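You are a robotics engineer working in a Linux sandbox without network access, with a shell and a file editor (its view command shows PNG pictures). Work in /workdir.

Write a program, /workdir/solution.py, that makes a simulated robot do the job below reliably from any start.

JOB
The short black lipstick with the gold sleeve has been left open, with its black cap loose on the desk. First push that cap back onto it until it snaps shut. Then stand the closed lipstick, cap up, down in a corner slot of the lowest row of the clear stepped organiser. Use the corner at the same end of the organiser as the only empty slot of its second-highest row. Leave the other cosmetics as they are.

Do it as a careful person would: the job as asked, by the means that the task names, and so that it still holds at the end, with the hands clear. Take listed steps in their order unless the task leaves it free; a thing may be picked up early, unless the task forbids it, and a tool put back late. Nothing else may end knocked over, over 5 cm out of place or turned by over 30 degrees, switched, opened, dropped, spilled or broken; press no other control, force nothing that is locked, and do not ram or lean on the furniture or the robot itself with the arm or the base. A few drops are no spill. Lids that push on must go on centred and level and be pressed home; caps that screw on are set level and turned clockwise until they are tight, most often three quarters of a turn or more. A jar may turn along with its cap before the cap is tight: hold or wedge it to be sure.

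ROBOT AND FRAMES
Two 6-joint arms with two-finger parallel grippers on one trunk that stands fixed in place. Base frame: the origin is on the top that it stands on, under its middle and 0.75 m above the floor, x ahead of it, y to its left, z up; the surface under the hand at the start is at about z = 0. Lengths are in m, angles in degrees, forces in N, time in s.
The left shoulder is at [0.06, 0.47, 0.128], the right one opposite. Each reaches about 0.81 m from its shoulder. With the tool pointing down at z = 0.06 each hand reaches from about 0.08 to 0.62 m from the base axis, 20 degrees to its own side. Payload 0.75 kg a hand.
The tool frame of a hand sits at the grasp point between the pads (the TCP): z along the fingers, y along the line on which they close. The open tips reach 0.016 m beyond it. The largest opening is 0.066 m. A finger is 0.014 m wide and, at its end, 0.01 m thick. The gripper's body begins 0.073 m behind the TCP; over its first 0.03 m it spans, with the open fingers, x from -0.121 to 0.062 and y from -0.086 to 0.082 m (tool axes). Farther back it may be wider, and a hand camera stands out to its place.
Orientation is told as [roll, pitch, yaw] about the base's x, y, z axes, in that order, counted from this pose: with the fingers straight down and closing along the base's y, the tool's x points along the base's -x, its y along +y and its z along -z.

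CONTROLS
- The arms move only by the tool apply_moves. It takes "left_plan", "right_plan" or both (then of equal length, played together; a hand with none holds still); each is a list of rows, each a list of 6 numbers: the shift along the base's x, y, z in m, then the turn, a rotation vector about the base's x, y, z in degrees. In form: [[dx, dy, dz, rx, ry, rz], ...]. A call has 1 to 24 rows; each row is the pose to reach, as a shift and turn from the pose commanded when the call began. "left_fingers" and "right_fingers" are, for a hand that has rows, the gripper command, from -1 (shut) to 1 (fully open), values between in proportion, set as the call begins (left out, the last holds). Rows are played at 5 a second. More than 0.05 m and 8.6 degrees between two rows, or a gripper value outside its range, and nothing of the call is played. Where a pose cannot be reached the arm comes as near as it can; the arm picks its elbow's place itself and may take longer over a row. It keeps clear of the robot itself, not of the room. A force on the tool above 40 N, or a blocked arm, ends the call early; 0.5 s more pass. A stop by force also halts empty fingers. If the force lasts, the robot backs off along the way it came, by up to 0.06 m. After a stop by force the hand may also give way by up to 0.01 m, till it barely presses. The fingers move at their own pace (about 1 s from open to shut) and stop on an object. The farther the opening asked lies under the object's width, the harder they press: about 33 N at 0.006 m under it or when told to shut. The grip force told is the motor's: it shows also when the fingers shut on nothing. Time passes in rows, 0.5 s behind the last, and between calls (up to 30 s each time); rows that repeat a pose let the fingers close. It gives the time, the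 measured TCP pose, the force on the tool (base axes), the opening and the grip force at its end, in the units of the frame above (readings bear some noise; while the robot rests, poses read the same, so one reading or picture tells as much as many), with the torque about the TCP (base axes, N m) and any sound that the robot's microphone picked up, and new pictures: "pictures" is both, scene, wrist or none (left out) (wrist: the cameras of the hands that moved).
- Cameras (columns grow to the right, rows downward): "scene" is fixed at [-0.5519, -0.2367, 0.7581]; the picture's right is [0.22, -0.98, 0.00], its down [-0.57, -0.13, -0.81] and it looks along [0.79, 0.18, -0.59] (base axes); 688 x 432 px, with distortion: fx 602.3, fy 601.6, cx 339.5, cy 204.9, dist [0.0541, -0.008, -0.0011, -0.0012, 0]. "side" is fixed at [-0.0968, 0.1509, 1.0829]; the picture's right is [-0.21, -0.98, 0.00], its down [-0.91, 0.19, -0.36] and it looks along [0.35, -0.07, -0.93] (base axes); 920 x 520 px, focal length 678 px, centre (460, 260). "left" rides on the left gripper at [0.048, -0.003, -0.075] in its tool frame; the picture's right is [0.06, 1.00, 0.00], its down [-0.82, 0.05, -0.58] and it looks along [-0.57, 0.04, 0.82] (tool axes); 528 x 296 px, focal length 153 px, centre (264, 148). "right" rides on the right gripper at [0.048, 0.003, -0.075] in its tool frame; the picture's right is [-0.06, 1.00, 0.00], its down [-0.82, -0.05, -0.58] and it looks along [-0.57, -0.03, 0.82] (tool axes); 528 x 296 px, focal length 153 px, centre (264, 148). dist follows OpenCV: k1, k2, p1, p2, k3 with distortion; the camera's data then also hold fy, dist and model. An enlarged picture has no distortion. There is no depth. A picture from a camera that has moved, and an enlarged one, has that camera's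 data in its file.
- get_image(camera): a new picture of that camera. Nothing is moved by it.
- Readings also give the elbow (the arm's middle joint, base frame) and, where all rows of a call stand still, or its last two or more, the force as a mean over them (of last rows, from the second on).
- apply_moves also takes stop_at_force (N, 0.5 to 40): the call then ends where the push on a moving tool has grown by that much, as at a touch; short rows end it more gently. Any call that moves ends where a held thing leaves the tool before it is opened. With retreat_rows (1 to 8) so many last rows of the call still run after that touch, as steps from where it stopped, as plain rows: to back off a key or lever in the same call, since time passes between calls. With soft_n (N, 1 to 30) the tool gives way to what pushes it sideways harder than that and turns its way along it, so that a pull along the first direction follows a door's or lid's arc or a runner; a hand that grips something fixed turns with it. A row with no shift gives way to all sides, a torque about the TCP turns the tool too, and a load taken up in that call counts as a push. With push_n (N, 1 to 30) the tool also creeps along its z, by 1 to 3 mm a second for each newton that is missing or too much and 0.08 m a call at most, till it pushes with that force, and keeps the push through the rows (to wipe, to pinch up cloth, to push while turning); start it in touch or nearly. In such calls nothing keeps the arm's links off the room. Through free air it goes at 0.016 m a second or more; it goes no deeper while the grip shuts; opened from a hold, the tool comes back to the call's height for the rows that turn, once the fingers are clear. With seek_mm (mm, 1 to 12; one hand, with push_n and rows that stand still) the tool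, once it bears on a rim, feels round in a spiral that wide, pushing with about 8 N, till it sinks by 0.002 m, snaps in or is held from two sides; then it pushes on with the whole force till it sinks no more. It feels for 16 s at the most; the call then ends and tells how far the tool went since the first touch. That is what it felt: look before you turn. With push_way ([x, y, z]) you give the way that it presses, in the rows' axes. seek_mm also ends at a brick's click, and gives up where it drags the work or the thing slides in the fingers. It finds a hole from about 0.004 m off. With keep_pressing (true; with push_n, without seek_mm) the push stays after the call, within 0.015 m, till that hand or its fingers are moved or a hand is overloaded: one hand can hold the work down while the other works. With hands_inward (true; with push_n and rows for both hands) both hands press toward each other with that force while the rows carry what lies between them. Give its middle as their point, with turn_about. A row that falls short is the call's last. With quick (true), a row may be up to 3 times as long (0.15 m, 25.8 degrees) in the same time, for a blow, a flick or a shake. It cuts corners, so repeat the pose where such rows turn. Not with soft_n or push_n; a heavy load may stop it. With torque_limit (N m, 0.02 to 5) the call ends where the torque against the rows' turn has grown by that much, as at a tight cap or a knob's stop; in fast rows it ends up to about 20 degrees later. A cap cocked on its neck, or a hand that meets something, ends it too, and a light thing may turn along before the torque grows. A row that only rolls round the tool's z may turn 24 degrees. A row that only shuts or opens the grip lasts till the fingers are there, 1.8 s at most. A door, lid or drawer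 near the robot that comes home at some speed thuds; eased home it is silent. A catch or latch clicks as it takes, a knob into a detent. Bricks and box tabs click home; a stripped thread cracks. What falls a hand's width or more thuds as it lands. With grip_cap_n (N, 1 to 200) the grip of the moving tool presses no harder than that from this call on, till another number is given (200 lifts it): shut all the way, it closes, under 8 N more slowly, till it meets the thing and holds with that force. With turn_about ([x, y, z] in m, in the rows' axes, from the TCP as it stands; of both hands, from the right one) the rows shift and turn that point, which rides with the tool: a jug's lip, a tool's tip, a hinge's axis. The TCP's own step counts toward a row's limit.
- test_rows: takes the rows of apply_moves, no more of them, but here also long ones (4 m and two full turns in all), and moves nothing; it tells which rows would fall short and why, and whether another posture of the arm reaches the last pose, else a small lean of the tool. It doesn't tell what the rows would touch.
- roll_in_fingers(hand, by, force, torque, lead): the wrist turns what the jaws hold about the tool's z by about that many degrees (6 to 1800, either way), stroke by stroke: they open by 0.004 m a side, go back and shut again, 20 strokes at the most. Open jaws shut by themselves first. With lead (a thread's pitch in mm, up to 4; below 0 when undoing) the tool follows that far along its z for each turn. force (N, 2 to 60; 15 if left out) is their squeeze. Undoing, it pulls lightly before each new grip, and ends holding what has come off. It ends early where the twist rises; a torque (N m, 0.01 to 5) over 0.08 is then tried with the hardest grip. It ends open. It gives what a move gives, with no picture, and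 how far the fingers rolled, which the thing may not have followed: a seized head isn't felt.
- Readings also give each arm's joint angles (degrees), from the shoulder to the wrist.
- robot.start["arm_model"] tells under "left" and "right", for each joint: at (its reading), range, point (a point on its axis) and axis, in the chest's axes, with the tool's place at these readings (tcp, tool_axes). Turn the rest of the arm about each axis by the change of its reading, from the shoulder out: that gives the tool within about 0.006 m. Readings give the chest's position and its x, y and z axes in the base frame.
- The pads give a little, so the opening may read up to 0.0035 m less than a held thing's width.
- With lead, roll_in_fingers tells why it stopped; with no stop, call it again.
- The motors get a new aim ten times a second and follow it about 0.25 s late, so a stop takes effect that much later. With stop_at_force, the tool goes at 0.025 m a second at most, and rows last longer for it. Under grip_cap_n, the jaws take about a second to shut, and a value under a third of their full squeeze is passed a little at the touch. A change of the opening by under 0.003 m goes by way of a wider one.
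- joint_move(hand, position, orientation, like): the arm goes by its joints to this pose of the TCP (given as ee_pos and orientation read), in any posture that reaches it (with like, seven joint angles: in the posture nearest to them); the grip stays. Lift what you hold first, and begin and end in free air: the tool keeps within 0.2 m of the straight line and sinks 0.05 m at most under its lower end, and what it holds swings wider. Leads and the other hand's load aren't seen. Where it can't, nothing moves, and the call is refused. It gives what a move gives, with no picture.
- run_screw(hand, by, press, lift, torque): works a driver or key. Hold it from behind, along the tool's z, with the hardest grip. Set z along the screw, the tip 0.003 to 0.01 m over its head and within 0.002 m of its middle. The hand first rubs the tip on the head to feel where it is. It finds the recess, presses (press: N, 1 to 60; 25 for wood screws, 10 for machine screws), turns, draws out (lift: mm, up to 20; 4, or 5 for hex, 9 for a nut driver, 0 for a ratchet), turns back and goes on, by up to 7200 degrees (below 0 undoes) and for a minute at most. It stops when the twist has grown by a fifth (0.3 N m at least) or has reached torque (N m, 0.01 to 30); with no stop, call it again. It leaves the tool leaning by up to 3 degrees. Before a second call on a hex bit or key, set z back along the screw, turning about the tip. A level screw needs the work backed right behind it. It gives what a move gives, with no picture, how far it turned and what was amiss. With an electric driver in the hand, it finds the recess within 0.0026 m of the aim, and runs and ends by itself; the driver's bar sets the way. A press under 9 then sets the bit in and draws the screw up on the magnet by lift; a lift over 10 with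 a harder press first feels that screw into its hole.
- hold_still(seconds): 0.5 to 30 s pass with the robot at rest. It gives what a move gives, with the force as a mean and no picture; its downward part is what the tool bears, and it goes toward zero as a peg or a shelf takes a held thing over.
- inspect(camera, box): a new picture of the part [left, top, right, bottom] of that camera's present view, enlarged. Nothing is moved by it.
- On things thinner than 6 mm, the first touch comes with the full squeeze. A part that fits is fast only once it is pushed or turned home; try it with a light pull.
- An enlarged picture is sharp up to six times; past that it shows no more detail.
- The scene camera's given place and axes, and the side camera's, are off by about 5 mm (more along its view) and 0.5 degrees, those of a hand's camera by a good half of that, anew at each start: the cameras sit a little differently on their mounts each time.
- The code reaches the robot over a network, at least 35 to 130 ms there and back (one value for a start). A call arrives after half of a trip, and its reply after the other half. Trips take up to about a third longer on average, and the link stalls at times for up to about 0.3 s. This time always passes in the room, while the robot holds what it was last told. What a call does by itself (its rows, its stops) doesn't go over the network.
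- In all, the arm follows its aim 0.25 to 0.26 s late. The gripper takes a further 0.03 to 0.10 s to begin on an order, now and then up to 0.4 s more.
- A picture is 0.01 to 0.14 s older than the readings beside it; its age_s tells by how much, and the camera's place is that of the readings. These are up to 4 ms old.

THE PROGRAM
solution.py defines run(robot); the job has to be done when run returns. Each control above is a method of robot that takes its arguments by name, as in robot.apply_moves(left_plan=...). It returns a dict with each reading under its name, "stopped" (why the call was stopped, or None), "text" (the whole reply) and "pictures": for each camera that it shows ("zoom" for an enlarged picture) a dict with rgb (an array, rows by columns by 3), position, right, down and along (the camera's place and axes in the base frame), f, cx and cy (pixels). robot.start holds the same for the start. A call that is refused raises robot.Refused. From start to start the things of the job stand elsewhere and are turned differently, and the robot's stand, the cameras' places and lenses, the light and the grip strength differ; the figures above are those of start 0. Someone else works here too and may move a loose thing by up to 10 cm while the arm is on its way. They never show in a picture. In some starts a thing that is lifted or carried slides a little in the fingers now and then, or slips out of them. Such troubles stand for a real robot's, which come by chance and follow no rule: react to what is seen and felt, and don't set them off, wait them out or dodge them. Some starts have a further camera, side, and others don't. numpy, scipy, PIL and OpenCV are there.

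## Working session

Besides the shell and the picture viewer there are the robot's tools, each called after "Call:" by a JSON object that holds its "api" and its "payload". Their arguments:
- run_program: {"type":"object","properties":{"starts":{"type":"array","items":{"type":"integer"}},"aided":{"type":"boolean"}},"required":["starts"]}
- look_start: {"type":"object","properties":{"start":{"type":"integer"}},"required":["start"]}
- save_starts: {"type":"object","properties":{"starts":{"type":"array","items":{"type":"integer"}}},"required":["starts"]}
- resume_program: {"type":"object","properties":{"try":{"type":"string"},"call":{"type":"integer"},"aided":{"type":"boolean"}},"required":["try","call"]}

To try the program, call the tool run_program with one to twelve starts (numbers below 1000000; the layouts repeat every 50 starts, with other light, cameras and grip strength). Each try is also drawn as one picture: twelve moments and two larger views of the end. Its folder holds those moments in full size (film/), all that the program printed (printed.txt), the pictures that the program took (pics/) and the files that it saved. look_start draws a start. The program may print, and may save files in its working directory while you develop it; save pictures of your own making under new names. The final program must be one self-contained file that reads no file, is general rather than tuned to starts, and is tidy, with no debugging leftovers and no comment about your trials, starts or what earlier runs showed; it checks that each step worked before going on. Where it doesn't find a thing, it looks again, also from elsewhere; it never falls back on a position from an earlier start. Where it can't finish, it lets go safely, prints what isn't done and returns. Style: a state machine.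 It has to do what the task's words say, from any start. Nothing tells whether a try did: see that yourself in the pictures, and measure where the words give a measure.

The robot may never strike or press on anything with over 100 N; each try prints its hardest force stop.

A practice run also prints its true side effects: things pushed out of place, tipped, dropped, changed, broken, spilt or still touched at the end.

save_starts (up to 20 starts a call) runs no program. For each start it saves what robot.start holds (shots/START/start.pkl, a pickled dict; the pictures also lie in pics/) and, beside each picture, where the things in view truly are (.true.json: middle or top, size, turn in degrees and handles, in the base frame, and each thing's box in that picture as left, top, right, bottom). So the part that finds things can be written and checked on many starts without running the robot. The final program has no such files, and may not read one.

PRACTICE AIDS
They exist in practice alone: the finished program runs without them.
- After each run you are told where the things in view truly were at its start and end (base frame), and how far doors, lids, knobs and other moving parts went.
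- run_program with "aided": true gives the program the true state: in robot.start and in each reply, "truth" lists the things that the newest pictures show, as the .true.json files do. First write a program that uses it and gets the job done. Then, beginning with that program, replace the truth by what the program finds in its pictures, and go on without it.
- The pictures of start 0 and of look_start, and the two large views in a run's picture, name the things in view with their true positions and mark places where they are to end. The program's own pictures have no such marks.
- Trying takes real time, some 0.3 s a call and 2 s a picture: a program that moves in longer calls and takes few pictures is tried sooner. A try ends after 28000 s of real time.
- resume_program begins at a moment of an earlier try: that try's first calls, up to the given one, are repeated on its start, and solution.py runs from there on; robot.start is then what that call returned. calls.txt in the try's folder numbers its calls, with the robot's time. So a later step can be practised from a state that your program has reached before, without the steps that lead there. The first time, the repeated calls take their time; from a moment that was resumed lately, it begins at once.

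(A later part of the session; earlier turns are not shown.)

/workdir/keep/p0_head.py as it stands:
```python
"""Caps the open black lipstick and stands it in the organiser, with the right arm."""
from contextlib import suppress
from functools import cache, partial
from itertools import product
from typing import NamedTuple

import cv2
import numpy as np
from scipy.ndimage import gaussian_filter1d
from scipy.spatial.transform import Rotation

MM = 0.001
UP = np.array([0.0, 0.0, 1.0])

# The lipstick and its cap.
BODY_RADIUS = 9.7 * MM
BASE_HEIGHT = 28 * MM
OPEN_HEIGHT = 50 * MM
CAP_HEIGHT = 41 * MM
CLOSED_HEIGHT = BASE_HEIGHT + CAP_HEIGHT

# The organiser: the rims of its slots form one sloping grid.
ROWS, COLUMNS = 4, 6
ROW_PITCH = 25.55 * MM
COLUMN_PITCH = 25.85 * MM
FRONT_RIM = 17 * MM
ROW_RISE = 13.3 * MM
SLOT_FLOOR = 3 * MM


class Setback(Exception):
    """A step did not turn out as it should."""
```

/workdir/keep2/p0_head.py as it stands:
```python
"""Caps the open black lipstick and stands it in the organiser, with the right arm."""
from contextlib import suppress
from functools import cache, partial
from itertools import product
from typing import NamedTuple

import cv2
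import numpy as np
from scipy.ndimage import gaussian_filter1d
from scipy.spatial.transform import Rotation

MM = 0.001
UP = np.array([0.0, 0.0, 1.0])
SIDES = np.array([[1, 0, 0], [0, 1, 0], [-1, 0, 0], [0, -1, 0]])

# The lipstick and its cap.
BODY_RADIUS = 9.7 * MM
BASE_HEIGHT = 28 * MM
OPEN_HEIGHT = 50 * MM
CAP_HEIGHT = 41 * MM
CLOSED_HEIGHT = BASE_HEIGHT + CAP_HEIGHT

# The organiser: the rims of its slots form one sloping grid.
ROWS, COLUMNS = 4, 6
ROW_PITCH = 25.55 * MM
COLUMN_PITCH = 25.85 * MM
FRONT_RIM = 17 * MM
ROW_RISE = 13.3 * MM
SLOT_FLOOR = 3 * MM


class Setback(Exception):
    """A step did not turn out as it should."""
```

Call:
{"api": "run_program", "payload": {"starts": [179,180,181,182,183,184], "aided": true}}

```text
start 179: the program ran to its end; ended at 699 s after 339 calls; force stops 0; side effects: none; picture: runs/032_start179/film.png
truly, at the start (base frame, m): black lipstick middle [0.114, -0.13, 0.014], turned 154.0 degrees; front row sixth slot top [0.35, -0.18, 0.003], turned -89.0 degrees; square dusty pink lip gloss wand middle [0.401, -0.051, 0.079], turned -90.0 degrees; square mauve-pink lip gloss wand middle [0.401, -0.077, 0.078], turned -90.0 degrees; beige square lip gloss wand middle [0.427, -0.05, 0.103], turned -90.0 degrees; plum lip gloss wand middle [0.427, -0.072, 0.103], turned -90.0 degrees; black-capped rosewood lip gloss wand middle [0.401, -0.105, 0.078], turned -90.0 degrees; dark teal lip gloss wand middle [0.427, -0.097, 0.103], turned -90.0 degrees; black-capped terracotta lip gloss wand middle [0.402, -0.131, 0.078], turned -90.0 degrees; pink rosette lip gloss wand middle [0.427, -0.124, 0.102], turned -90.0 degrees; lilac lip gloss wand middle [0.268, -0.033, 0.009], turned -6.0 degrees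; square dusty pink lip gloss middle [0.401, -0.051, 0.054], turned -90.0 degrees; coral lip gloss wand middle [0.299, -0.044, 0.007], turned 4.0 degrees; lilac lip gloss middle [0.266, -0.055, 0.008], turned -6.0 degrees; red and white lipstick middle [0.237, -0.031, 0.01], turned 174.0 degrees; coral lip gloss middle [0.301, -0.068, 0.007], turned 4.0 degrees
truly, at the end (base frame, m): black lipstick middle [0.061, -0.2, 0.01], turned -75.0 degrees; front row sixth slot top [0.35, -0.18, 0.003], turned -89.0 degrees; cream jar lid middle [0.298, -0.573, 0.05], turned -115.0 degrees; purple exercise book middle [0.33, 0.442, 0.01], turned -85.0 degrees; plastic sticker wallet middle [0.353, 0.474, 0.014], turned -72.0 degrees; colourful sticker magazine middle [0.351, 0.415, 0.006], turned -87.0 degrees; sweet tub lid middle [0.451, -0.58, 0.109], turned -128.0 degrees; lower puzzle magazine middle [0.343, 0.419, 0.002], turned -87.0 degrees; powder compact catch middle [0.378, -0.497, 0.01], slid to -0.0 (shut 0.0, open 0.002); powder compact lid middle [0.4, -0.516, 0.025], turned to 0.1 degrees (shut 0.0, open 100.0); green mouse mat middle [0.412, -0.414, 0.001], turned -93.0 degrees; yellow lip gloss middle [0.328, -0.278, 0.011], turned -102.0 degrees; white cream jar middle [0.298, -0.573, 0.027], turned -115.0 degrees; yellow lip gloss wand middle [0.349, -0.282, 0.011], turned -102.0 degrees; pink piglet powder compact middle [0.4, -0.516, 0.008], turned -132.0 degrees; black sunglasses middle [0.548, -0.431, 0.094], turned -98.0 degrees
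truly, parts that move: powder compact catch slides from 0 (shut) to 2 (open) mm: -0 at the start, -0 to -0 on the way, -0 at the end; black lipstick sleeve turns from 0 (shut) to 300 (open) degrees: -0 at the start, -0 to 3.9 on the way, 3.6 at the end; black lipstick bullet slides from 0 (shut) to 14 (open) mm: -0 at the start, -0 to 0.2 on the way, 0.2 at the end; powder compact lid turns from 0 (shut) to 100 (open) degrees: 0.1 at the start, 0.1 to 0.1 on the way, 0.1 at the end
take_cap: the cap is not in the fingers
carry: the closed lipstick is not in the fingers
take_lipstick: the closed lipstick is not where it was
take_lipstick: the closed lipstick is not where it was
take_lipstick: the closed lipstick is not where it was
take_lipstick: the closed lipstick is not where it was
take_lipstick: the closed lipstick is not where it was
Not done: the lipstick is capped, but not in its slot.

start 180: the program ran to its end; ended at 468 s after 417 calls; force stops 0; side effects: none; picture: runs/032_start180/film.png
truly, at the start (base frame, m): black lipstick middle [0.0, -0.21, 0.014], turned 57.0 degrees; front row sixth slot top [0.3, -0.23, 0.003], turned -89.0 degrees; canister lid middle [0.444, 0.568, 0.108], turned -30.0 degrees; lamp head middle [0.5, 0.57, 0.153], turned to -0.1 degrees (shut -15.0, open 50.0); white charger cord middle [0.448, 0.516, 0.039]; white charger plug middle [0.523, 0.444, 0.087], turned -131.0 degrees; red and white canister middle [0.444, 0.568, 0.056], turned -30.0 degrees; lamp button middle [0.499, 0.528, 0.041], slid to -0.0 (shut 0.0, open 0.002); clear jar lid middle [0.534, 0.447, 0.055], turned -90.0 degrees; lamp neck middle [0.525, 0.589, 0.101], turned to -0.0 degrees (shut -25.0, open 40.0); clear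 green box lid middle [0.542, 0.384, 0.073], turned to -0.0 degrees (shut 0.0, open 115.0); plastic sticker wallet middle [0.303, 0.424, 0.014], turned -72.0 degrees; yellow lamb figure middle [0.476, 0.374, 0.026], turned -55.0 degrees; clear plastic jar middle [0.534, 0.447, 0.029], turned -90.0 degrees; burger desk lamp middle [0.517, 0.54, 0.021], turned -90.0 degrees; purple exercise book middle [0.28, 0.392, 0.01], turned -85.0 degrees
truly, at the end (base frame, m): black lipstick middle [0.0, -0.194, 0.014], turned -2.0 degrees; front row sixth slot top [0.3, -0.23, 0.003], turned -89.0 degrees; canister lid middle [0.444, 0.568, 0.108], turned -30.0 degrees; lamp head middle [0.5, 0.57, 0.153], turned to -0.1 degrees (shut -15.0, open 50.0); white charger cord middle [0.448, 0.516, 0.039]; white charger plug middle [0.523, 0.444, 0.087], turned -131.0 degrees; red and white canister middle [0.444, 0.568, 0.056], turned -30.0 degrees; lamp button middle [0.499, 0.528, 0.041], slid to -0.0 (shut 0.0, open 0.002); clear jar lid middle [0.534, 0.447, 0.055], turned -90.0 degrees; lamp neck middle [0.525, 0.589, 0.101], turned to -0.0 degrees (shut -25.0, open 40.0); clear green box lid middle [0.542, 0.384, 0.073], turned to -0.0 degrees (shut 0.0, open 115.0); plastic sticker wallet middle [0.303, 0.424, 0.014], turned -72.0 degrees; yellow lamb figure middle [0.476, 0.374, 0.026], turned -55.0 degrees; clear plastic jar middle [0.534, 0.447, 0.029], turned -90.0 degrees; burger desk lamp middle [0.517, 0.54, 0.021], turned -90.0 degrees; purple exercise book middle [0.28, 0.392, 0.01], turned -85.0 degrees
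truly, parts that move: lamp head turns from -15 (shut) to 50 (open) degrees: -0.1 at the start, -0.1 to -0.1 on the way, -0.1 at the end; lamp button slides from 0 (shut) to 2 (open) mm: -0 at the start, -0 to -0 on the way, -0 at the end; lamp neck turns from -25 (shut) to 40 (open) degrees: -0 at the start, -0 to -0 on the way, -0 at the end; clear green box lid turns from 0 (shut) to 115 (open) degrees: -0 at the start, -0 to -0 on the way, -0 at the end; black lipstick sleeve turns from 0 (shut) to 300 (open) degrees: -0 at the start, -0 to 1.5 on the way, 1.5 at the end; black lipstick bullet slides from 0 (shut) to 14 (open) mm: -0 at the start, -0 to -0 on the way, -0 at the end
bring_cap: the cap is not in the fingers
carry: the closed lipstick is not in the fingers
set_down: the arm stopped short: out of reach
recover: the arm stopped short: out of reach
set_down: the arm stopped short: out of reach
set_down: the arm stopped short: out of reach
set_down: the arm stopped short: out of reach
Not done: the lipstick is capped, but not in its slot.

start 181: the program ran to its end; ended at 529 s after 291 calls; force stops 0; side effects: none; picture: runs/032_start181/film.png
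truly, at the start (base frame, m): black lipstick middle [0.006, -0.217, 0.014], turned -100.0 degrees; front row sixth slot top [0.3, -0.23, 0.003], turned -89.0 degrees; canister lid middle [0.444, 0.568, 0.108], turned -30.0 degrees; lamp head middle [0.5, 0.57, 0.153], turned to -0.1 degrees (shut -15.0, open 50.0); white charger cord middle [0.448, 0.516, 0.039]; white charger plug middle [0.523, 0.444, 0.087], turned -131.0 degrees; red and white canister middle [0.444, 0.568, 0.056], turned -30.0 degrees; lamp button middle [0.499, 0.528, 0.041], slid to -0.0 (shut 0.0, open 0.002); clear jar lid middle [0.534, 0.447, 0.055], turned -90.0 degrees; lamp neck middle [0.525, 0.589, 0.101], turned to -0.0 degrees (shut -25.0, open 40.0); clear green box lid middle [0.542, 0.384, 0.073], turned to -0.0 degrees (shut 0.0, open 115.0); plastic sticker wallet middle [0.303, 0.424, 0.014], turned -72.0 degrees; yellow lamb figure middle [0.476, 0.374, 0.026], turned -55.0 degrees; clear plastic jar middle [0.534, 0.447, 0.029], turned -90.0 degrees; burger desk lamp middle [0.517, 0.54, 0.021], turned -90.0 degrees; purple exercise book middle [0.28, 0.392, 0.01], turned -85.0 degrees
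truly, at the end (base frame, m): black lipstick middle [0.301, -0.229, 0.017], turned -59.0 degrees; front row sixth slot top [0.301, -0.23, 0.003], turned -89.0 degrees; canister lid middle [0.444, 0.568, 0.108], turned -30.0 degrees; lamp head middle [0.5, 0.57, 0.153], turned to -0.1 degrees (shut -15.0, open 50.0); white charger cord middle [0.448, 0.516, 0.039]; white charger plug middle [0.523, 0.444, 0.087], turned -131.0 degrees; red and white canister middle [0.444, 0.568, 0.056], turned -30.0 degrees; lamp button middle [0.499, 0.528, 0.041], slid to -0.0 (shut 0.0, open 0.002); clear jar lid middle [0.534, 0.447, 0.055], turned -90.0 degrees; lamp neck middle [0.525, 0.589, 0.101], turned to -0.0 degrees (shut -25.0, open 40.0); clear green box lid middle [0.542, 0.384, 0.073], turned to -0.0 degrees (shut 0.0, open 115.0); plastic sticker wallet middle [0.303, 0.424, 0.014], turned -72.0 degrees; yellow lamb figure middle [0.476, 0.374, 0.026], turned -55.0 degrees; clear plastic jar middle [0.534, 0.447, 0.029], turned -90.0 degrees; burger desk lamp middle [0.517, 0.54, 0.021], turned -90.0 degrees; purple exercise book middle [0.28, 0.392, 0.01], turned -85.0 degrees
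truly, parts that move: lamp head turns from -15 (shut) to 50 (open) degrees: -0.1 at the start, -0.1 to -0.1 on the way, -0.1 at the end; lamp button slides from 0 (shut) to 2 (open) mm: -0 at the start, -0 to -0 on the way, -0 at the end; lamp neck turns from -25 (shut) to 40 (open) degrees: -0 at the start, -0 to -0 on the way, -0 at the end; clear green box lid turns from 0 (shut) to 115 (open) degrees: -0 at the start, -0 to -0 on the way, -0 at the end; black lipstick sleeve turns from 0 (shut) to 300 (open) degrees: -0 at the start, -0 to 0.1 on the way, -0 at the end; black lipstick bullet slides from 0 (shut) to 14 (open) mm: -0 at the start, -0 to -0 on the way, -0 at the end
take_cap: row 1 steps farther than a row can; nothing moved
carry: row 1 steps farther than a row can; nothing moved
Done: the lipstick is capped and stands in the corner slot.

start 182: the program ran to its end; ended at 726 s after 409 calls; force stops 0; side effects: none; picture: runs/032_start182/film.png
truly, at the start (base frame, m): black lipstick middle [0.034, -0.18, 0.014], turned 44.0 degrees; front row sixth slot top [0.35, -0.18, 0.003], turned -89.0 degrees; square dusty pink lip gloss wand middle [0.401, -0.051, 0.079], turned -90.0 degrees; beige square lip gloss wand middle [0.427, -0.05, 0.103], turned -90.0 degrees; square mauve-pink lip gloss wand middle [0.401, -0.077, 0.078], turned -90.0 degrees; plum lip gloss wand middle [0.427, -0.072, 0.103], turned -90.0 degrees; black-capped rosewood lip gloss wand middle [0.401, -0.105, 0.078], turned -90.0 degrees; dark teal lip gloss wand middle [0.427, -0.097, 0.103], turned -90.0 degrees; lilac lip gloss wand middle [0.268, -0.033, 0.009], turned -6.0 degrees; coral lip gloss wand middle [0.299, -0.044, 0.007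], turned 4.0 degrees; square dusty pink lip gloss middle [0.401, -0.051, 0.054], turned -90.0 degrees; beige square lip gloss middle [0.427, -0.05, 0.074], turned -90.0 degrees; red and white lipstick middle [0.237, -0.031, 0.01], turned 174.0 degrees; lilac lip gloss middle [0.266, -0.055, 0.008], turned -6.0 degrees; black-capped terracotta lip gloss wand middle [0.402, -0.131, 0.078], turned -90.0 degrees; square mauve-pink lip gloss middle [0.401, -0.077, 0.054], turned -90.0 degrees
truly, at the end (base frame, m): black lipstick middle [0.01, -0.121, 0.01], turned 27.0 degrees; front row sixth slot top [0.35, -0.18, 0.003], turned -89.0 degrees; cream jar lid middle [0.298, -0.573, 0.05], turned -115.0 degrees; purple exercise book middle [0.33, 0.442, 0.01], turned -85.0 degrees; plastic sticker wallet middle [0.353, 0.474, 0.014], turned -72.0 degrees; sweet tub lid middle [0.451, -0.58, 0.109], turned -128.0 degrees; colourful sticker magazine middle [0.351, 0.415, 0.006], turned -87.0 degrees; powder compact catch middle [0.378, -0.497, 0.01], slid to -0.0 (shut 0.0, open 0.002); lower puzzle magazine middle [0.343, 0.419, 0.002], turned -87.0 degrees; powder compact lid middle [0.4, -0.516, 0.025], turned to 0.1 degrees (shut 0.0, open 100.0); green mouse mat middle [0.412, -0.414, 0.001], turned -93.0 degrees; white cream jar middle [0.298, -0.573, 0.027], turned -115.0 degrees; pink piglet powder compact middle [0.4, -0.516, 0.008], turned -132.0 degrees; yellow lip gloss middle [0.328, -0.278, 0.011], turned -102.0 degrees; yellow lip gloss wand middle [0.349, -0.282, 0.011], turned -102.0 degrees; black sunglasses middle [0.548, -0.431, 0.094], turned -98.0 degrees
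truly, parts that move: black lipstick sleeve turns from 0 (shut) to 300 (open) degrees: -0 at the start, -0 to 4.8 on the way, 4.8 at the end; black lipstick bullet slides from 0 (shut) to 14 (open) mm: -0 at the start, -0 to 0.2 on the way, 0.2 at the end; powder compact catch slides from 0 (shut) to 2 (open) mm: -0 at the start, -0 to -0 on the way, -0 at the end; powder compact lid turns from 0 (shut) to 100 (open) degrees: 0.1 at the start, 0.1 to 0.1 on the way, 0.1 at the end
bring_cap: the cap is not in the fingers
carry: the closed lipstick is not in the fingers
take_lipstick: the closed lipstick is out of reach
take_lipstick: the closed lipstick is out of reach
take_lipstick: the closed lipstick is out of reach
take_lipstick: the closed lipstick is out of reach
take_lipstick: the closed lipstick is out of reach
Not done: the lipstick is capped, but not in its slot.

start 183: the program ran to its end; ended at 294 s after 268 calls; force stops 0; side effects: none; picture: runs/032_start183/film.png
truly, at the start (base frame, m): black lipstick middle [0.058, -0.227, 0.014], turned -119.0 degrees; front row sixth slot top [0.35, -0.18, 0.003], turned -89.0 degrees; canister lid middle [0.494, 0.618, 0.108], turned -30.0 degrees; lamp head middle [0.55, 0.62, 0.153], turned to -0.1 degrees (shut -15.0, open 50.0); plastic sticker wallet middle [0.353, 0.474, 0.014], turned -72.0 degrees; white charger plug middle [0.573, 0.494, 0.087], turned -131.0 degrees; purple exercise book middle [0.33, 0.442, 0.01], turned -85.0 degrees; white charger cord middle [0.498, 0.566, 0.039]; mint pen cap middle [0.566, 0.321, 0.13], turned -59.0 degrees; colourful sticker magazine middle [0.351, 0.415, 0.006], turned -87.0 degrees; lower puzzle magazine middle [0.343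, 0.419, 0.002], turned -87.0 degrees; yellow lamb figure middle [0.526, 0.424, 0.026], turned -55.0 degrees; clear green box lid middle [0.592, 0.434, 0.073], turned to -0.0 degrees (shut 0.0, open 115.0); green-capped pen cap middle [0.552, 0.292, 0.123], turned -59.0 degrees; red and white canister middle [0.494, 0.618, 0.056], turned -30.0 degrees; clear jar lid middle [0.584, 0.497, 0.055], turned -90.0 degrees
truly, at the end (base frame, m): black lipstick middle [0.093, -0.227, 0.01], turned -89.0 degrees; front row sixth slot top [0.35, -0.18, 0.003], turned -89.0 degrees; canister lid middle [0.494, 0.618, 0.108], turned -30.0 degrees; lamp head middle [0.55, 0.62, 0.153], turned to -0.1 degrees (shut -15.0, open 50.0); plastic sticker wallet middle [0.353, 0.474, 0.014], turned -72.0 degrees; white charger plug middle [0.573, 0.494, 0.087], turned -131.0 degrees; purple exercise book middle [0.33, 0.442, 0.01], turned -85.0 degrees; cream jar lid middle [0.298, -0.573, 0.05], turned -115.0 degrees; white charger cord middle [0.498, 0.566, 0.039]; mint pen cap middle [0.566, 0.321, 0.13], turned -59.0 degrees; colourful sticker magazine middle [0.351, 0.415, 0.006], turned -87.0 degrees; lower puzzle magazine middle [0.343, 0.419, 0.002], turned -87.0 degrees; sweet tub lid middle [0.451, -0.58, 0.109], turned -128.0 degrees; yellow lamb figure middle [0.526, 0.424, 0.026], turned -55.0 degrees; powder compact catch middle [0.378, -0.497, 0.01], slid to -0.0 (shut 0.0, open 0.002); powder compact lid middle [0.4, -0.516, 0.025], turned to 0.1 degrees (shut 0.0, open 100.0)
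truly, parts that move: lamp head turns from -15 (shut) to 50 (open) degrees: -0.1 at the start, -0.1 to -0.1 on the way, -0.1 at the end; clear green box lid turns from 0 (shut) to 115 (open) degrees: -0 at the start, -0 to -0 on the way, -0 at the end; black lipstick sleeve turns from 0 (shut) to 300 (open) degrees: -0 at the start, -0 to 0.7 on the way, 0 at the end; black lipstick bullet slides from 0 (shut) to 14 (open) mm: -0 at the start, -0 to -0 on the way, 0 at the end; powder compact catch slides from 0 (shut) to 2 (open) mm: -0 at the start, -0 to -0 on the way, -0 at the end; powder compact lid turns from 0 (shut) to 100 (open) degrees: 0.1 at the start, 0.1 to 0.1 on the way, 0.1 at the end
take_cap: the cap is not in the fingers
hook: the cap would not line up with the sleeve
hook: the cap would not line up with the sleeve
hook: the cap would not line up with the sleeve
hook: the cap would not line up with the sleeve
hook: the cap would not line up with the sleeve
Not done: the lipstick is neither capped nor in its slot.

start 184: the program ran to its end; ended at 817 s after 497 calls; force stops 0; side effects: gloss rosette tipped; gloss teal was pushed out of place; gloss beige was pushed out of place; gloss deco was pushed out of place; gloss rosette was pushed out of place; picture: runs/032_start184/film.png
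truly, at the start (base frame, m): black lipstick middle [0.133, -0.146, 0.014], turned 104.0 degrees; front row sixth slot top [0.35, -0.18, 0.003], turned -89.0 degrees; canister lid middle [0.494, 0.618, 0.108], turned -30.0 degrees; lamp head middle [0.55, 0.62, 0.153], turned to -0.1 degrees (shut -15.0, open 50.0); plastic sticker wallet middle [0.353, 0.474, 0.014], turned -72.0 degrees; white charger plug middle [0.573, 0.494, 0.087], turned -131.0 degrees; mint pen cap middle [0.566, 0.321, 0.13], turned -59.0 degrees; purple exercise book middle [0.33, 0.442, 0.01], turned -85.0 degrees; white charger cord middle [0.498, 0.566, 0.039]; grey-blue click pen button middle [0.598, 0.326, 0.168], slid to -0.0 (shut 0.0, open 0.005); colourful sticker magazine middle [0.351, 0.415, 0.006], turned -87.0 degrees; lower puzzle magazine middle [0.343, 0.419, 0.002], turned -87.0 degrees; short black pen cap middle [0.581, 0.325, 0.123], turned -58.0 degrees; black sunglasses middle [0.548, -0.431, 0.094], turned -98.0 degrees; sweet tub lid middle [0.451, -0.58, 0.109], turned -128.0 degrees; green-capped pen cap middle [0.552, 0.292, 0.123], turned -59.0 degrees
truly, at the end (base frame, m): black lipstick middle [0.35, -0.181, 0.017], turned 3.0 degrees; front row sixth slot top [0.351, -0.179, 0.003], turned -89.0 degrees; canister lid middle [0.494, 0.618, 0.108], turned -30.0 degrees; lamp head middle [0.55, 0.62, 0.153], turned to -0.1 degrees (shut -15.0, open 50.0); cream jar lid middle [0.298, -0.573, 0.05], turned -115.0 degrees; plastic sticker wallet middle [0.353, 0.474, 0.014], turned -72.0 degrees; white charger plug middle [0.573, 0.494, 0.087], turned -131.0 degrees; mint pen cap middle [0.566, 0.321, 0.13], turned -59.0 degrees; sweet tub lid middle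 [0.451, -0.58, 0.109], turned -128.0 degrees; purple exercise book middle [0.33, 0.442, 0.01], turned -85.0 degrees; white charger cord middle [0.498, 0.566, 0.039]; grey-blue click pen button middle [0.598, 0.326, 0.168], slid to -0.0 (shut 0.0, open 0.005); powder compact catch middle [0.378, -0.497, 0.01], slid to -0.0 (shut 0.0, open 0.002); colourful sticker magazine middle [0.351, 0.415, 0.006], turned -87.0 degrees; powder compact lid middle [0.4, -0.516, 0.025], turned to 0.1 degrees (shut 0.0, open 100.0); lower puzzle magazine middle [0.343, 0.419, 0.002], turned -87.0 degrees
truly, parts that move: lamp head turns from -15 (shut) to 50 (open) degrees: -0.1 at the start, -0.1 to -0.1 on the way, -0.1 at the end; grey-blue click pen button slides from 0 (shut) to 5 (open) mm: -0 at the start, -0 to -0 on the way, -0 at the end; black lipstick sleeve turns from 0 (shut) to 300 (open) degrees: -0 at the start, -0 to 1.5 on the way, 0.9 at the end; black lipstick bullet slides from 0 (shut) to 14 (open) mm: -0 at the start, -0 to 0.1 on the way, 0 at the end; powder compact lid turns from 0 (shut) to 100 (open) degrees: 0.1 at the start, 0.1 to 0.1 on the way, 0.1 at the end; powder compact catch slides from 0 (shut) to 2 (open) mm: -0 at the start, -0 to -0 on the way, -0 at the end
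bring_cap: the cap is not in the fingers
take_cap: the cap is not where it was
carry: the closed lipstick is not in the fingers
lower: the lipstick would not go down into the slot
slide_on: the cap did not go over the sleeve
slide_on: the cap did not go over the sleeve
slide_on: the cap did not go over the sleeve
bring_cap: the open lipstick is not where it was
bring_cap: the open lipstick is not where it was
bring_cap: the open lipstick is not where it was
bring_cap: the open lipstick is not where it was
slide_on: the cap did not go over the sleeve
bring_cap: the open lipstick is not where it was
Not done: the lipstick is capped, but not in its slot.
```

```bash
cd /workdir && cat > ev.sh <<'E'
#!/bin/bash
# ev.sh run_start from-pattern [lines]
sed -n "/$2/,\$p" runs/$1/notes.txt | grep -v -E "cap_offset|slot_offset|find_slot|take_stock ->|capping_yaw|recover ->|-> take_stock|hook ->" | sed 's/  */ /g; s/ -> None//' | cut -c1-110 | head -${3:-40}
E
chmod +x ev.sh; ./ev.sh 032_start184 "FORCED DROP carry" 48
```

```text
#154 t=249 FORCED DROP carry [ 144.6 -155.3 188.9]
#155 t=253 SETBACK in measure_load : the closed lipstick is not in the fingers | clos=1.00
#174 t=254 find -> closed lipstick P[140. -92.1 9.7] ax[ 6. 57.] clos=0.95
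#175 t=254 choose_grip -> 84.0 -20.0 
#178 t=341 spot -> P[143. -96.4 4.2] ax[10.2 56.4] clos=0.97
#181 t=346 spot -> P[144.4 -94.5 13.1] ax[10.5 56.2] clos=0.93
#183 t=348 spot -> P[144.3 -93.3 13.1] ax[10.4 56.2] clos=0.92
#184 t=351 grip held P[51.6 0. 31. ] ax[-53.8 0. ] w=18.6 clos=0.92
#187 t=354 measure_load held P[52.5 -1.5 31.2] ax[-52.8 0.4] w=18.6 clos=0.97
#187 t=354 take_lipstick -> set_down 
#196 t=371 measure_load held P[52.5 -1.4 30.4] ax[-53.8 0.1] w=18.6 clos=0.99
#198 t=376 push [ 148.2 -229.1 68.4] F[-0.04, -1.84, 6.72]
#216 t=383 find -> closed lipstick P[ 144.2 -233.6 0. ] ax[0. 0.] clos=0.86
#217 t=383 choose_grip -> -19.6 15.0 
#219 t=444 spot -> P[ 154.7 -244.4 0.1] ax[-0.2 0.9] clos=0.95
#222 t=447 spot -> P[ 152.6 -242.1 0. ] ax[0.1 1.5] clos=0.90
#224 t=450 spot -> P[ 153.6 -241.5 -0.2] ax[-0.1 1.5] clos=0.94
#225 t=452 grip held P[14.5 0. 58.7] ax[-14.7 -0. ] w=18.9 clos=0.94
#225 t=452 take_lipstick -> press 
#226 t=454 push [ 154.4 -235.5 59.7] F[-0.8, 0.58, 16.13]
#229 t=458 measure_load held P[14.3 -1.4 58.3] ax[-14.4 0.3] w=18.9 clos=1.00
#232 t=465 measure_load held P[14.3 -1.4 58.3] ax[-14.3 0.3] w=18.9 clos=0.95
#235 t=468 measure_load held P[14.4 -1.3 58.4] ax[-14.5 0.2] w=18.9 clos=0.84
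#237 t=472 carry -> lower 
#239 t=472 measure_load held P[14.4 -1.3 58.6] ax[-14.7 0.2] w=18.9 clos=0.97
#244 t=478 HEARD pop
#246 t=478 measure_load held P[14.5 -1.8 58.3] ax[-14.5 0.9] w=18.9 clos=0.98
#246 t=478 SETBACK in lower : the lipstick would not go down into the slot | org=0.80
#250 t=484 SETBACK in measure_load : the closed lipstick cannot be made out in the fingers | clos=0.54
#255 t=490 SETBACK in measure_load : the closed lipstick cannot be made out in the fingers | clos=1.00
#257 t=495 push [ 200.9 -224.4 64. ] F[0.61, 1.27, 5.62]
#272 t=502 find -> open lipstick P[ 347.3 -187.2 0. ] ax[0. 0.] open=0.92
#275 t=502 find -> cap P[ 193.3 -201.5 0. ] ax[0. 0.] cap=0.93
#276 t=502 choose_grip -> -26.4 15.0 
#278 t=552 spot -> P[ 206.2 -219.1 0.7] ax[-0.4 1.1] cap=0.95
#281 t=556 spot -> P[ 205.9 -216.3 0.2] ax[-0. 1.5] cap=0.90
#284 t=560 spot -> P[ 206.5 -215.8 0.1] ax[-0.2 1.7] cap=0.94
#285 t=562 grip held P[ 7.8 0. 31.5] ax[-14.5 -0. ] w=18.8 cap=0.94
#288 t=567 measure_load held P[ 7.8 -1. 30.7] ax[-13.6 -0.2] w=18.8 cap=1.00
#295 t=567 find -> open lipstick P[ 347. -187.1 0. ] ax[0. 0.] open=0.91
#298 t=606 measure_load held P[ 7.8 -1. 30.6] ax[-13.2 -0.2] w=18.8 cap=0.89
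#299 t=606 spot -> P[ 352.1 -193. 3.8] ax[0.5 0.3] open=0.82
#301 t=609 spot -> P[ 351.3 -190.9 3.1] ax[1.1 0.9] open=0.85
#303 t=612 spot -> P[ 353.9 -192.6 4.9] ax[-0.3 0.4] open=0.91
#303 t=612 bring_cap -> hook drift [-2.7 1.7 -1.8]
#322 t=629 measure_load held P[ 7.7 -1.1 31.9] ax[-15.8 -0. ] w=18.7 cap=0.89
#322 t=629 SETBACK in slide_on : the cap did not go over the sleeve | open=0.68
#326 t=634 SETBACK in measure_load : the closed lipstick cannot be made out in the fingers | clos=0.65
```

View /workdir/runs/032_start184/film.png

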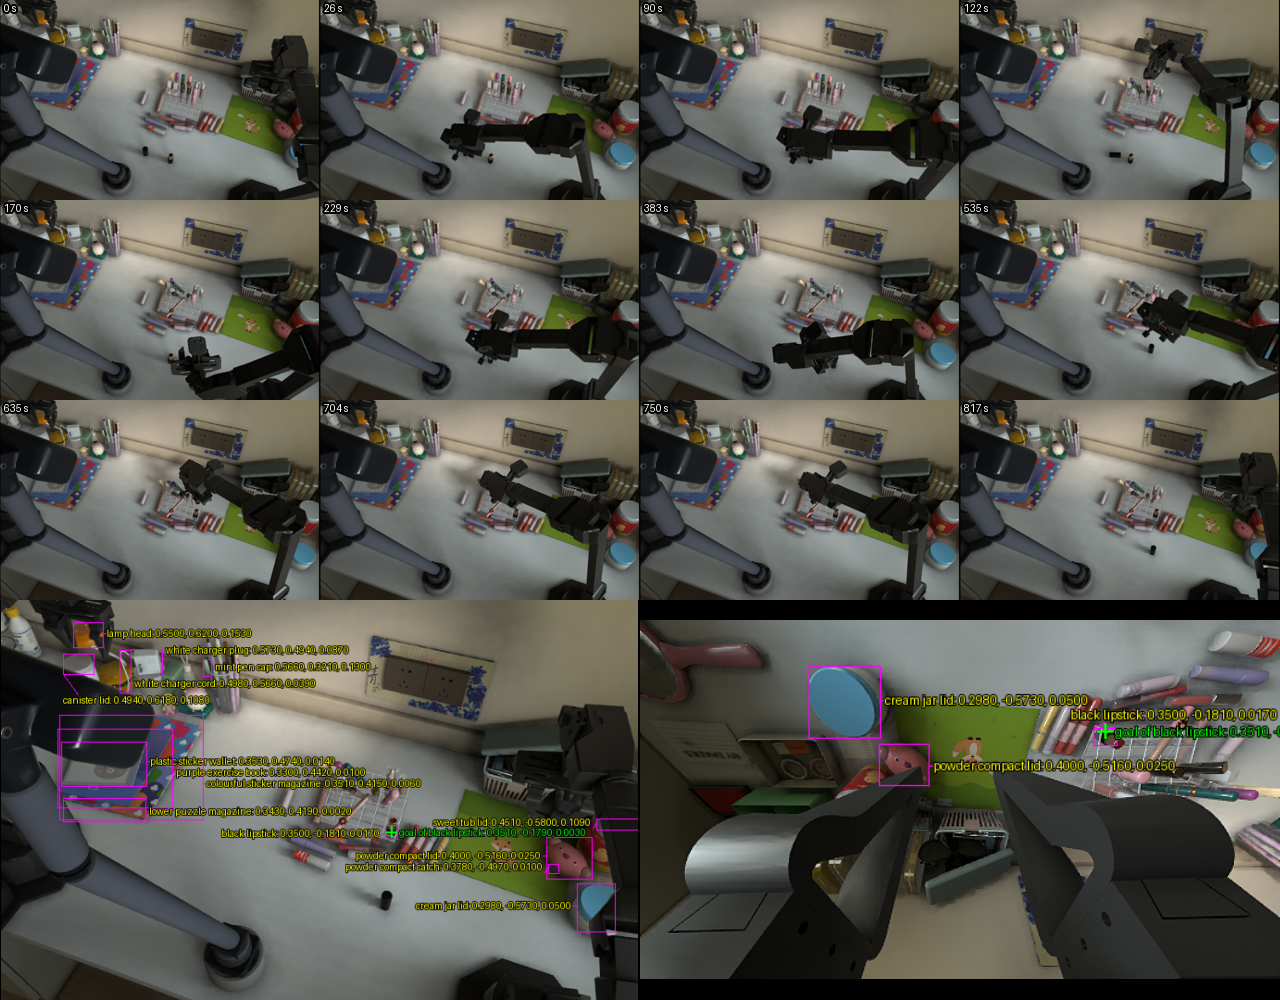

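```bash
cd /workdir && ls && wc -l p[0-9]_*.py && cat p0_head.py p1_geo.py
```

```text
arm1.py
dev.py
ev.sh
fr.pkl
fr.py
fr2.py
fr3.py
fr4.py
keep
keep2
kin.py
l1.py
l2.py
l3.py
l4.py
l5.py
lib.py
mk.sh
mont.py
mv.py
mvd.py
o0.txt
o1.py
o1.txt
o10.py
o2.py
o3.py
o4.py
o5.py
o6.py
o7.py
o8.py
o9.py
old
orgfits.pkl
orgviews.pkl
orgviews2.pkl
p0_head.py
p1_geo.py
p2_round.py
p3_org.py
p4_arm.py
p5_hand.py
p6_job.py
pics
plot.py
pv.py
replay.py
runs
shots
sl.py
slotviews.pkl
sm.py
so.py
solution.py
st.py
start0
summ.py
t.png
t1.png
t1.py
t2.py
t3.py
t4.py
t5.py
tile.py
v1.py
x_drop.py
x_look.py
x_map.py
   35 p0_head.py
  204 p1_geo.py
  124 p2_round.py
  129 p3_org.py
  207 p4_arm.py
  209 p5_hand.py
  377 p6_job.py
 1285 total
"""Caps the open black lipstick and stands it in the organiser, with the right arm."""
from collections import Counter
from contextlib import suppress
from functools import cache, partial
from itertools import product
from typing import NamedTuple

import cv2
import numpy as np
from scipy.ndimage import gaussian_filter1d
from scipy.spatial.transform import Rotation

MM = 0.001
UP = np.array([0.0, 0.0, 1.0])
SIDES = np.array([[1, 0, 0], [0, 1, 0], [-1, 0, 0], [0, -1, 0]])

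# The lipstick and its cap.
BODY_RADIUS = 9.7 * MM
BASE_HEIGHT = 28 * MM
OPEN_HEIGHT = 50 * MM
CAP_HEIGHT = 41 * MM
CLOSED_HEIGHT = BASE_HEIGHT + CAP_HEIGHT

# The organiser: the rims of its slots form one sloping grid.
ROWS, COLUMNS = 4, 6
ROW_PITCH = 25.55 * MM
COLUMN_PITCH = 25.85 * MM
FRONT_RIM = 17 * MM
ROW_RISE = 13.3 * MM
SLOT_FLOOR = 3 * MM


class Setback(Exception):
    """A step did not turn out as it should."""


# ---------------------------------------------------------------- geometry

def norm(v):
    return np.linalg.norm(v, axis=-1)


def unit(v):
    return v / np.maximum(norm(v), 1e-12)[..., None]


def dot(a, b):
    return (a * b).sum(-1)


def across(v, axis=UP):
    """The part of v that is square to the axis."""
    return v - dot(v, axis)[..., None] * axis


def rotation(vector):
    return Rotation.from_rotvec(vector).as_matrix()


def turn_between(start, end):
    return Rotation.from_matrix(end @ start.T).as_rotvec()


def angle_between(a, b):
    return np.degrees(np.arctan2(norm(np.cross(a, b)), a @ b))


def aligning(a, b):
    """The least rotation that takes direction a to direction b."""
    return rotation(unit(np.cross(a, b)) * np.radians(angle_between(a, b)))


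def tool_axes(yaw, lean=0.0, roll=0.0):
    """Tool orientation; a positive lean brings the wrist over to the camera's side."""
    turned = Rotation.from_euler("xyz", [roll, -lean, yaw], degrees=True)
    return turned.as_matrix() @ np.diag([-1.0, 1.0, -1.0])


class Pose(NamedTuple):
    """A place and axes (as columns). A thing's place is the middle of its foot, its axis is z."""
    p: np.ndarray
    R: np.ndarray = np.eye(3)

    @property
    def axis(self):
        return self.R[:, 2]

    @property
    def heading(self):
        """Degrees from straight ahead to the x axis."""
        return np.degrees(np.arctan2(self.R[1, 0], self.R[0, 0]))

    @property
    def stands(self):
        return self.axis[2] > 0.7

    def at(self, height):
        return self.p + height * self.axis

    def shifted(self, by):
        return Pose(self.p + by, self.R)

    def local(self, points):
        return (points - self.p) @ self.R

    def world(self, points):
        return self.p + points @ self.R.T

    def into(self, frame):
        return Pose(frame.local(self.p), frame.R.T @ self.R)

    def out_of(self, frame):
        return Pose(frame.world(self.p), frame.R @ self.R)

    def hides(self, points, eye, radius, low, high):
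        """Which points a cylinder on this axis covers, seen from the eye."""
        start, way = points - self.p, eye - points
        flat_start, flat_way = across(start, self.axis), across(way, self.axis)
        a, b = dot(flat_way, flat_way) + 1e-15, dot(flat_start, flat_way)
        root = np.sqrt(np.maximum(b * b - a * (dot(flat_start, flat_start) - radius ** 2), 0))
        ends = [(h - start @ self.axis) / (way @ self.axis + 1e-12) for h in (low, high)]
        enters = np.maximum(np.maximum((-b - root) / a, np.minimum(*ends)), 0.002)
        return enters < np.minimum((-b + root) / a, np.maximum(*ends))


# ---------------------------------------------------------------- pictures

class View:
    """A picture with its camera."""

    def __init__(self, picture):
        self.rgb = np.asarray(picture["rgb"], np.float32)
        self.grey = self.rgb.mean(2)
        self.gold = self.rgb[..., 0] - self.rgb[..., 2]
        self.size = np.array(self.grey.shape[::-1])
        self.eye = np.array(picture["position"], float)
        self.axes = Rotation.from_matrix(
            [picture["right"], picture["down"], picture["along"]]).as_matrix()
        self.focal = np.array([picture["f"], picture.get("fy") or picture["f"]], float)
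        self.centre = np.array([picture["cx"], picture["cy"]]) - 0.5
        self.distortion = picture.get("dist")

    def project(self, points):
        local = (points - self.eye) @ self.axes.T
        flat = local[..., :2] / np.maximum(local[..., 2:], 1e-3)
        if self.distortion is not None:
            k1, k2, p1, p2, k3 = self.distortion
            r2 = np.minimum(dot(flat, flat), 4.0)[..., None]
            gain = 1 + r2 * (k1 + r2 * (k2 + r2 * k3)) + 2 * (flat @ [p2, p1])[..., None]
            flat = flat * gain + r2 * np.array([p2, p1])
        return flat * self.focal + self.centre

    def shows(self, pixels, margin=3):
        return ((pixels > margin) & (pixels < self.size - 1 - margin)).all(-1)

    def pixel_size(self, point):
        return max((point - self.eye) @ self.axes[2], 0.01) / self.focal[0]


def sample(image, pixels):
    """The image's values at the pixels, interpolated."""
    flat = pixels.reshape(-1, 2).astype(np.float32)
    rows = np.resize(flat, (len(flat) // 4096 + 1, 4096, 2))
    values = cv2.remap(image, rows, None, cv2.INTER_LINEAR, borderMode=cv2.BORDER_REPLICATE)
    return values.ravel()[:len(flat)].reshape(pixels.shape[:-1])


def enlarge(robot, name, camera, points, margin):
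    """An enlarged picture of the points, with so many metres to spare around them."""
    pixels = camera.project(np.array(points))
    spare = margin / camera.pixel_size(np.mean(points, 0))
    share = np.clip(((np.ptp(pixels, axis=0) + 2 * spare) / camera.size).max(), 1 / 6, 1)
    size = np.floor(share * camera.size)
    corner = np.clip(np.round((pixels.min(0) + pixels.max(0) - size) / 2), 0, camera.size - size)
    box = [int(edge) for edge in (*corner, *(corner + size))]
    return View(robot.inspect(camera=name, box=box)["pictures"]["zoom"])


def edge_offsets(view, model, points, tangents, normals, reach):
    """Per point: pixels to the model's nearest edge, pixels per metre that way, and a weight."""
    pixels = view.project(points)
    along = unit(view.project(points + 1e-4 * tangents) - pixels)
    out = along[:, ::-1] * [1, -1]
    scale = dot(view.project(points + 1e-4 * normals) - pixels, out) / 1e-4
    out *= np.sign(scale)[:, None]
    steps = np.arange(-reach - 8, reach + 8.01, 0.5)
    grid = (pixels[:, None, None] + steps[:, None, None] * out[:, None, None]
            + np.array([[-1.5], [0], [1.5]]) * along[:, None, None])
    strength = model.strength(view, grid, view.pixel_size(points.mean(0)))
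    peaks = (strength >= np.roll(strength, 1, 1)) & (strength >= np.roll(strength, -1, 1))
    merit = peaks * strength * np.exp(-0.5 * (steps / reach) ** 2)
    rows, best = np.arange(len(points)), np.where(np.abs(steps) > reach, -1e9, merit).argmax(1)
    before, top, after = (strength[rows, best + k] for k in (-1, 0, 1))
    fine = 0.5 * (before - after) / np.minimum(before - 2 * top + after, -1e-6)
    weight = np.minimum(top, 1) * (peaks[rows, best] & (top > 0.17) & view.shows(pixels))
    return steps[best] + 0.5 * np.clip(fine, -1, 1), np.abs(scale), weight


def fit(view, model, guess, hidden=None, slack=2 * MM, tilt=10.0):
    """Fits the model's edges to the picture's. Gives its pose and the share of edges that agree.

    slack is how far off the guess may be in the picture, tilt how stiffly its axes are held.
    """
    pose = guess
    prior = np.diag([1e4] * 3 + [np.radians(tilt) ** -2] * 3)
    for reach in [*np.geomspace(max(slack / view.pixel_size(guess.p), 2.0), 2.0, 5), 2.0]:
        points, tangents, normals, seen = model.outline(pose, view.eye)
        offsets, scale, weight = edge_offsets(view, model, points, tangents, normals, reach)
        seen = seen & view.shows(view.project(points))
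        if hidden:
            seen &= ~hidden(points, view.eye)
        jacobian = np.c_[normals, np.cross(points - pose.p, normals)] * scale[:, None]
        pull = prior @ np.r_[guess.p - pose.p, turn_between(pose.R, guess.R)]
        step = np.zeros(6)
        for _ in range(6):
            trust = weight * seen / (1 + ((offsets - jacobian @ step) / (0.2 * reach)) ** 2)
            step = np.linalg.solve(jacobian.T @ (jacobian * trust[:, None]) + prior,
                                   jacobian.T @ (trust * offsets) + pull)
        pose = Pose(pose.p + step[:3], rotation(step[3:]) @ pose.R)
    agree = seen & (weight > 0) & (np.abs(offsets - jacobian @ step) < 1.2)
    return pose, agree.sum() / max(seen.sum(), 0.3 * len(seen))


def best_fit(view, model, guesses, hidden=None, slack=3 * MM, **options):
    """The best of the fits from several guesses."""
    fits = [fit(view, model, guess, hidden, slack, **options) for guess in guesses]
    return max(fits, key=lambda entry: entry[1], default=(None, 0))


def best_apart(scored, count, distance, height=0.0):
    """The best of the scored poses that lie so far from each other at that height; best first."""
    chosen = []
    for _, pose in sorted(scored, key=lambda entry: -entry[0]):
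        if all(norm(pose.at(height) - other.at(height)) > distance for other in chosen):
            chosen.append(pose)
        if len(chosen) == count:
            break
    return chosen
```

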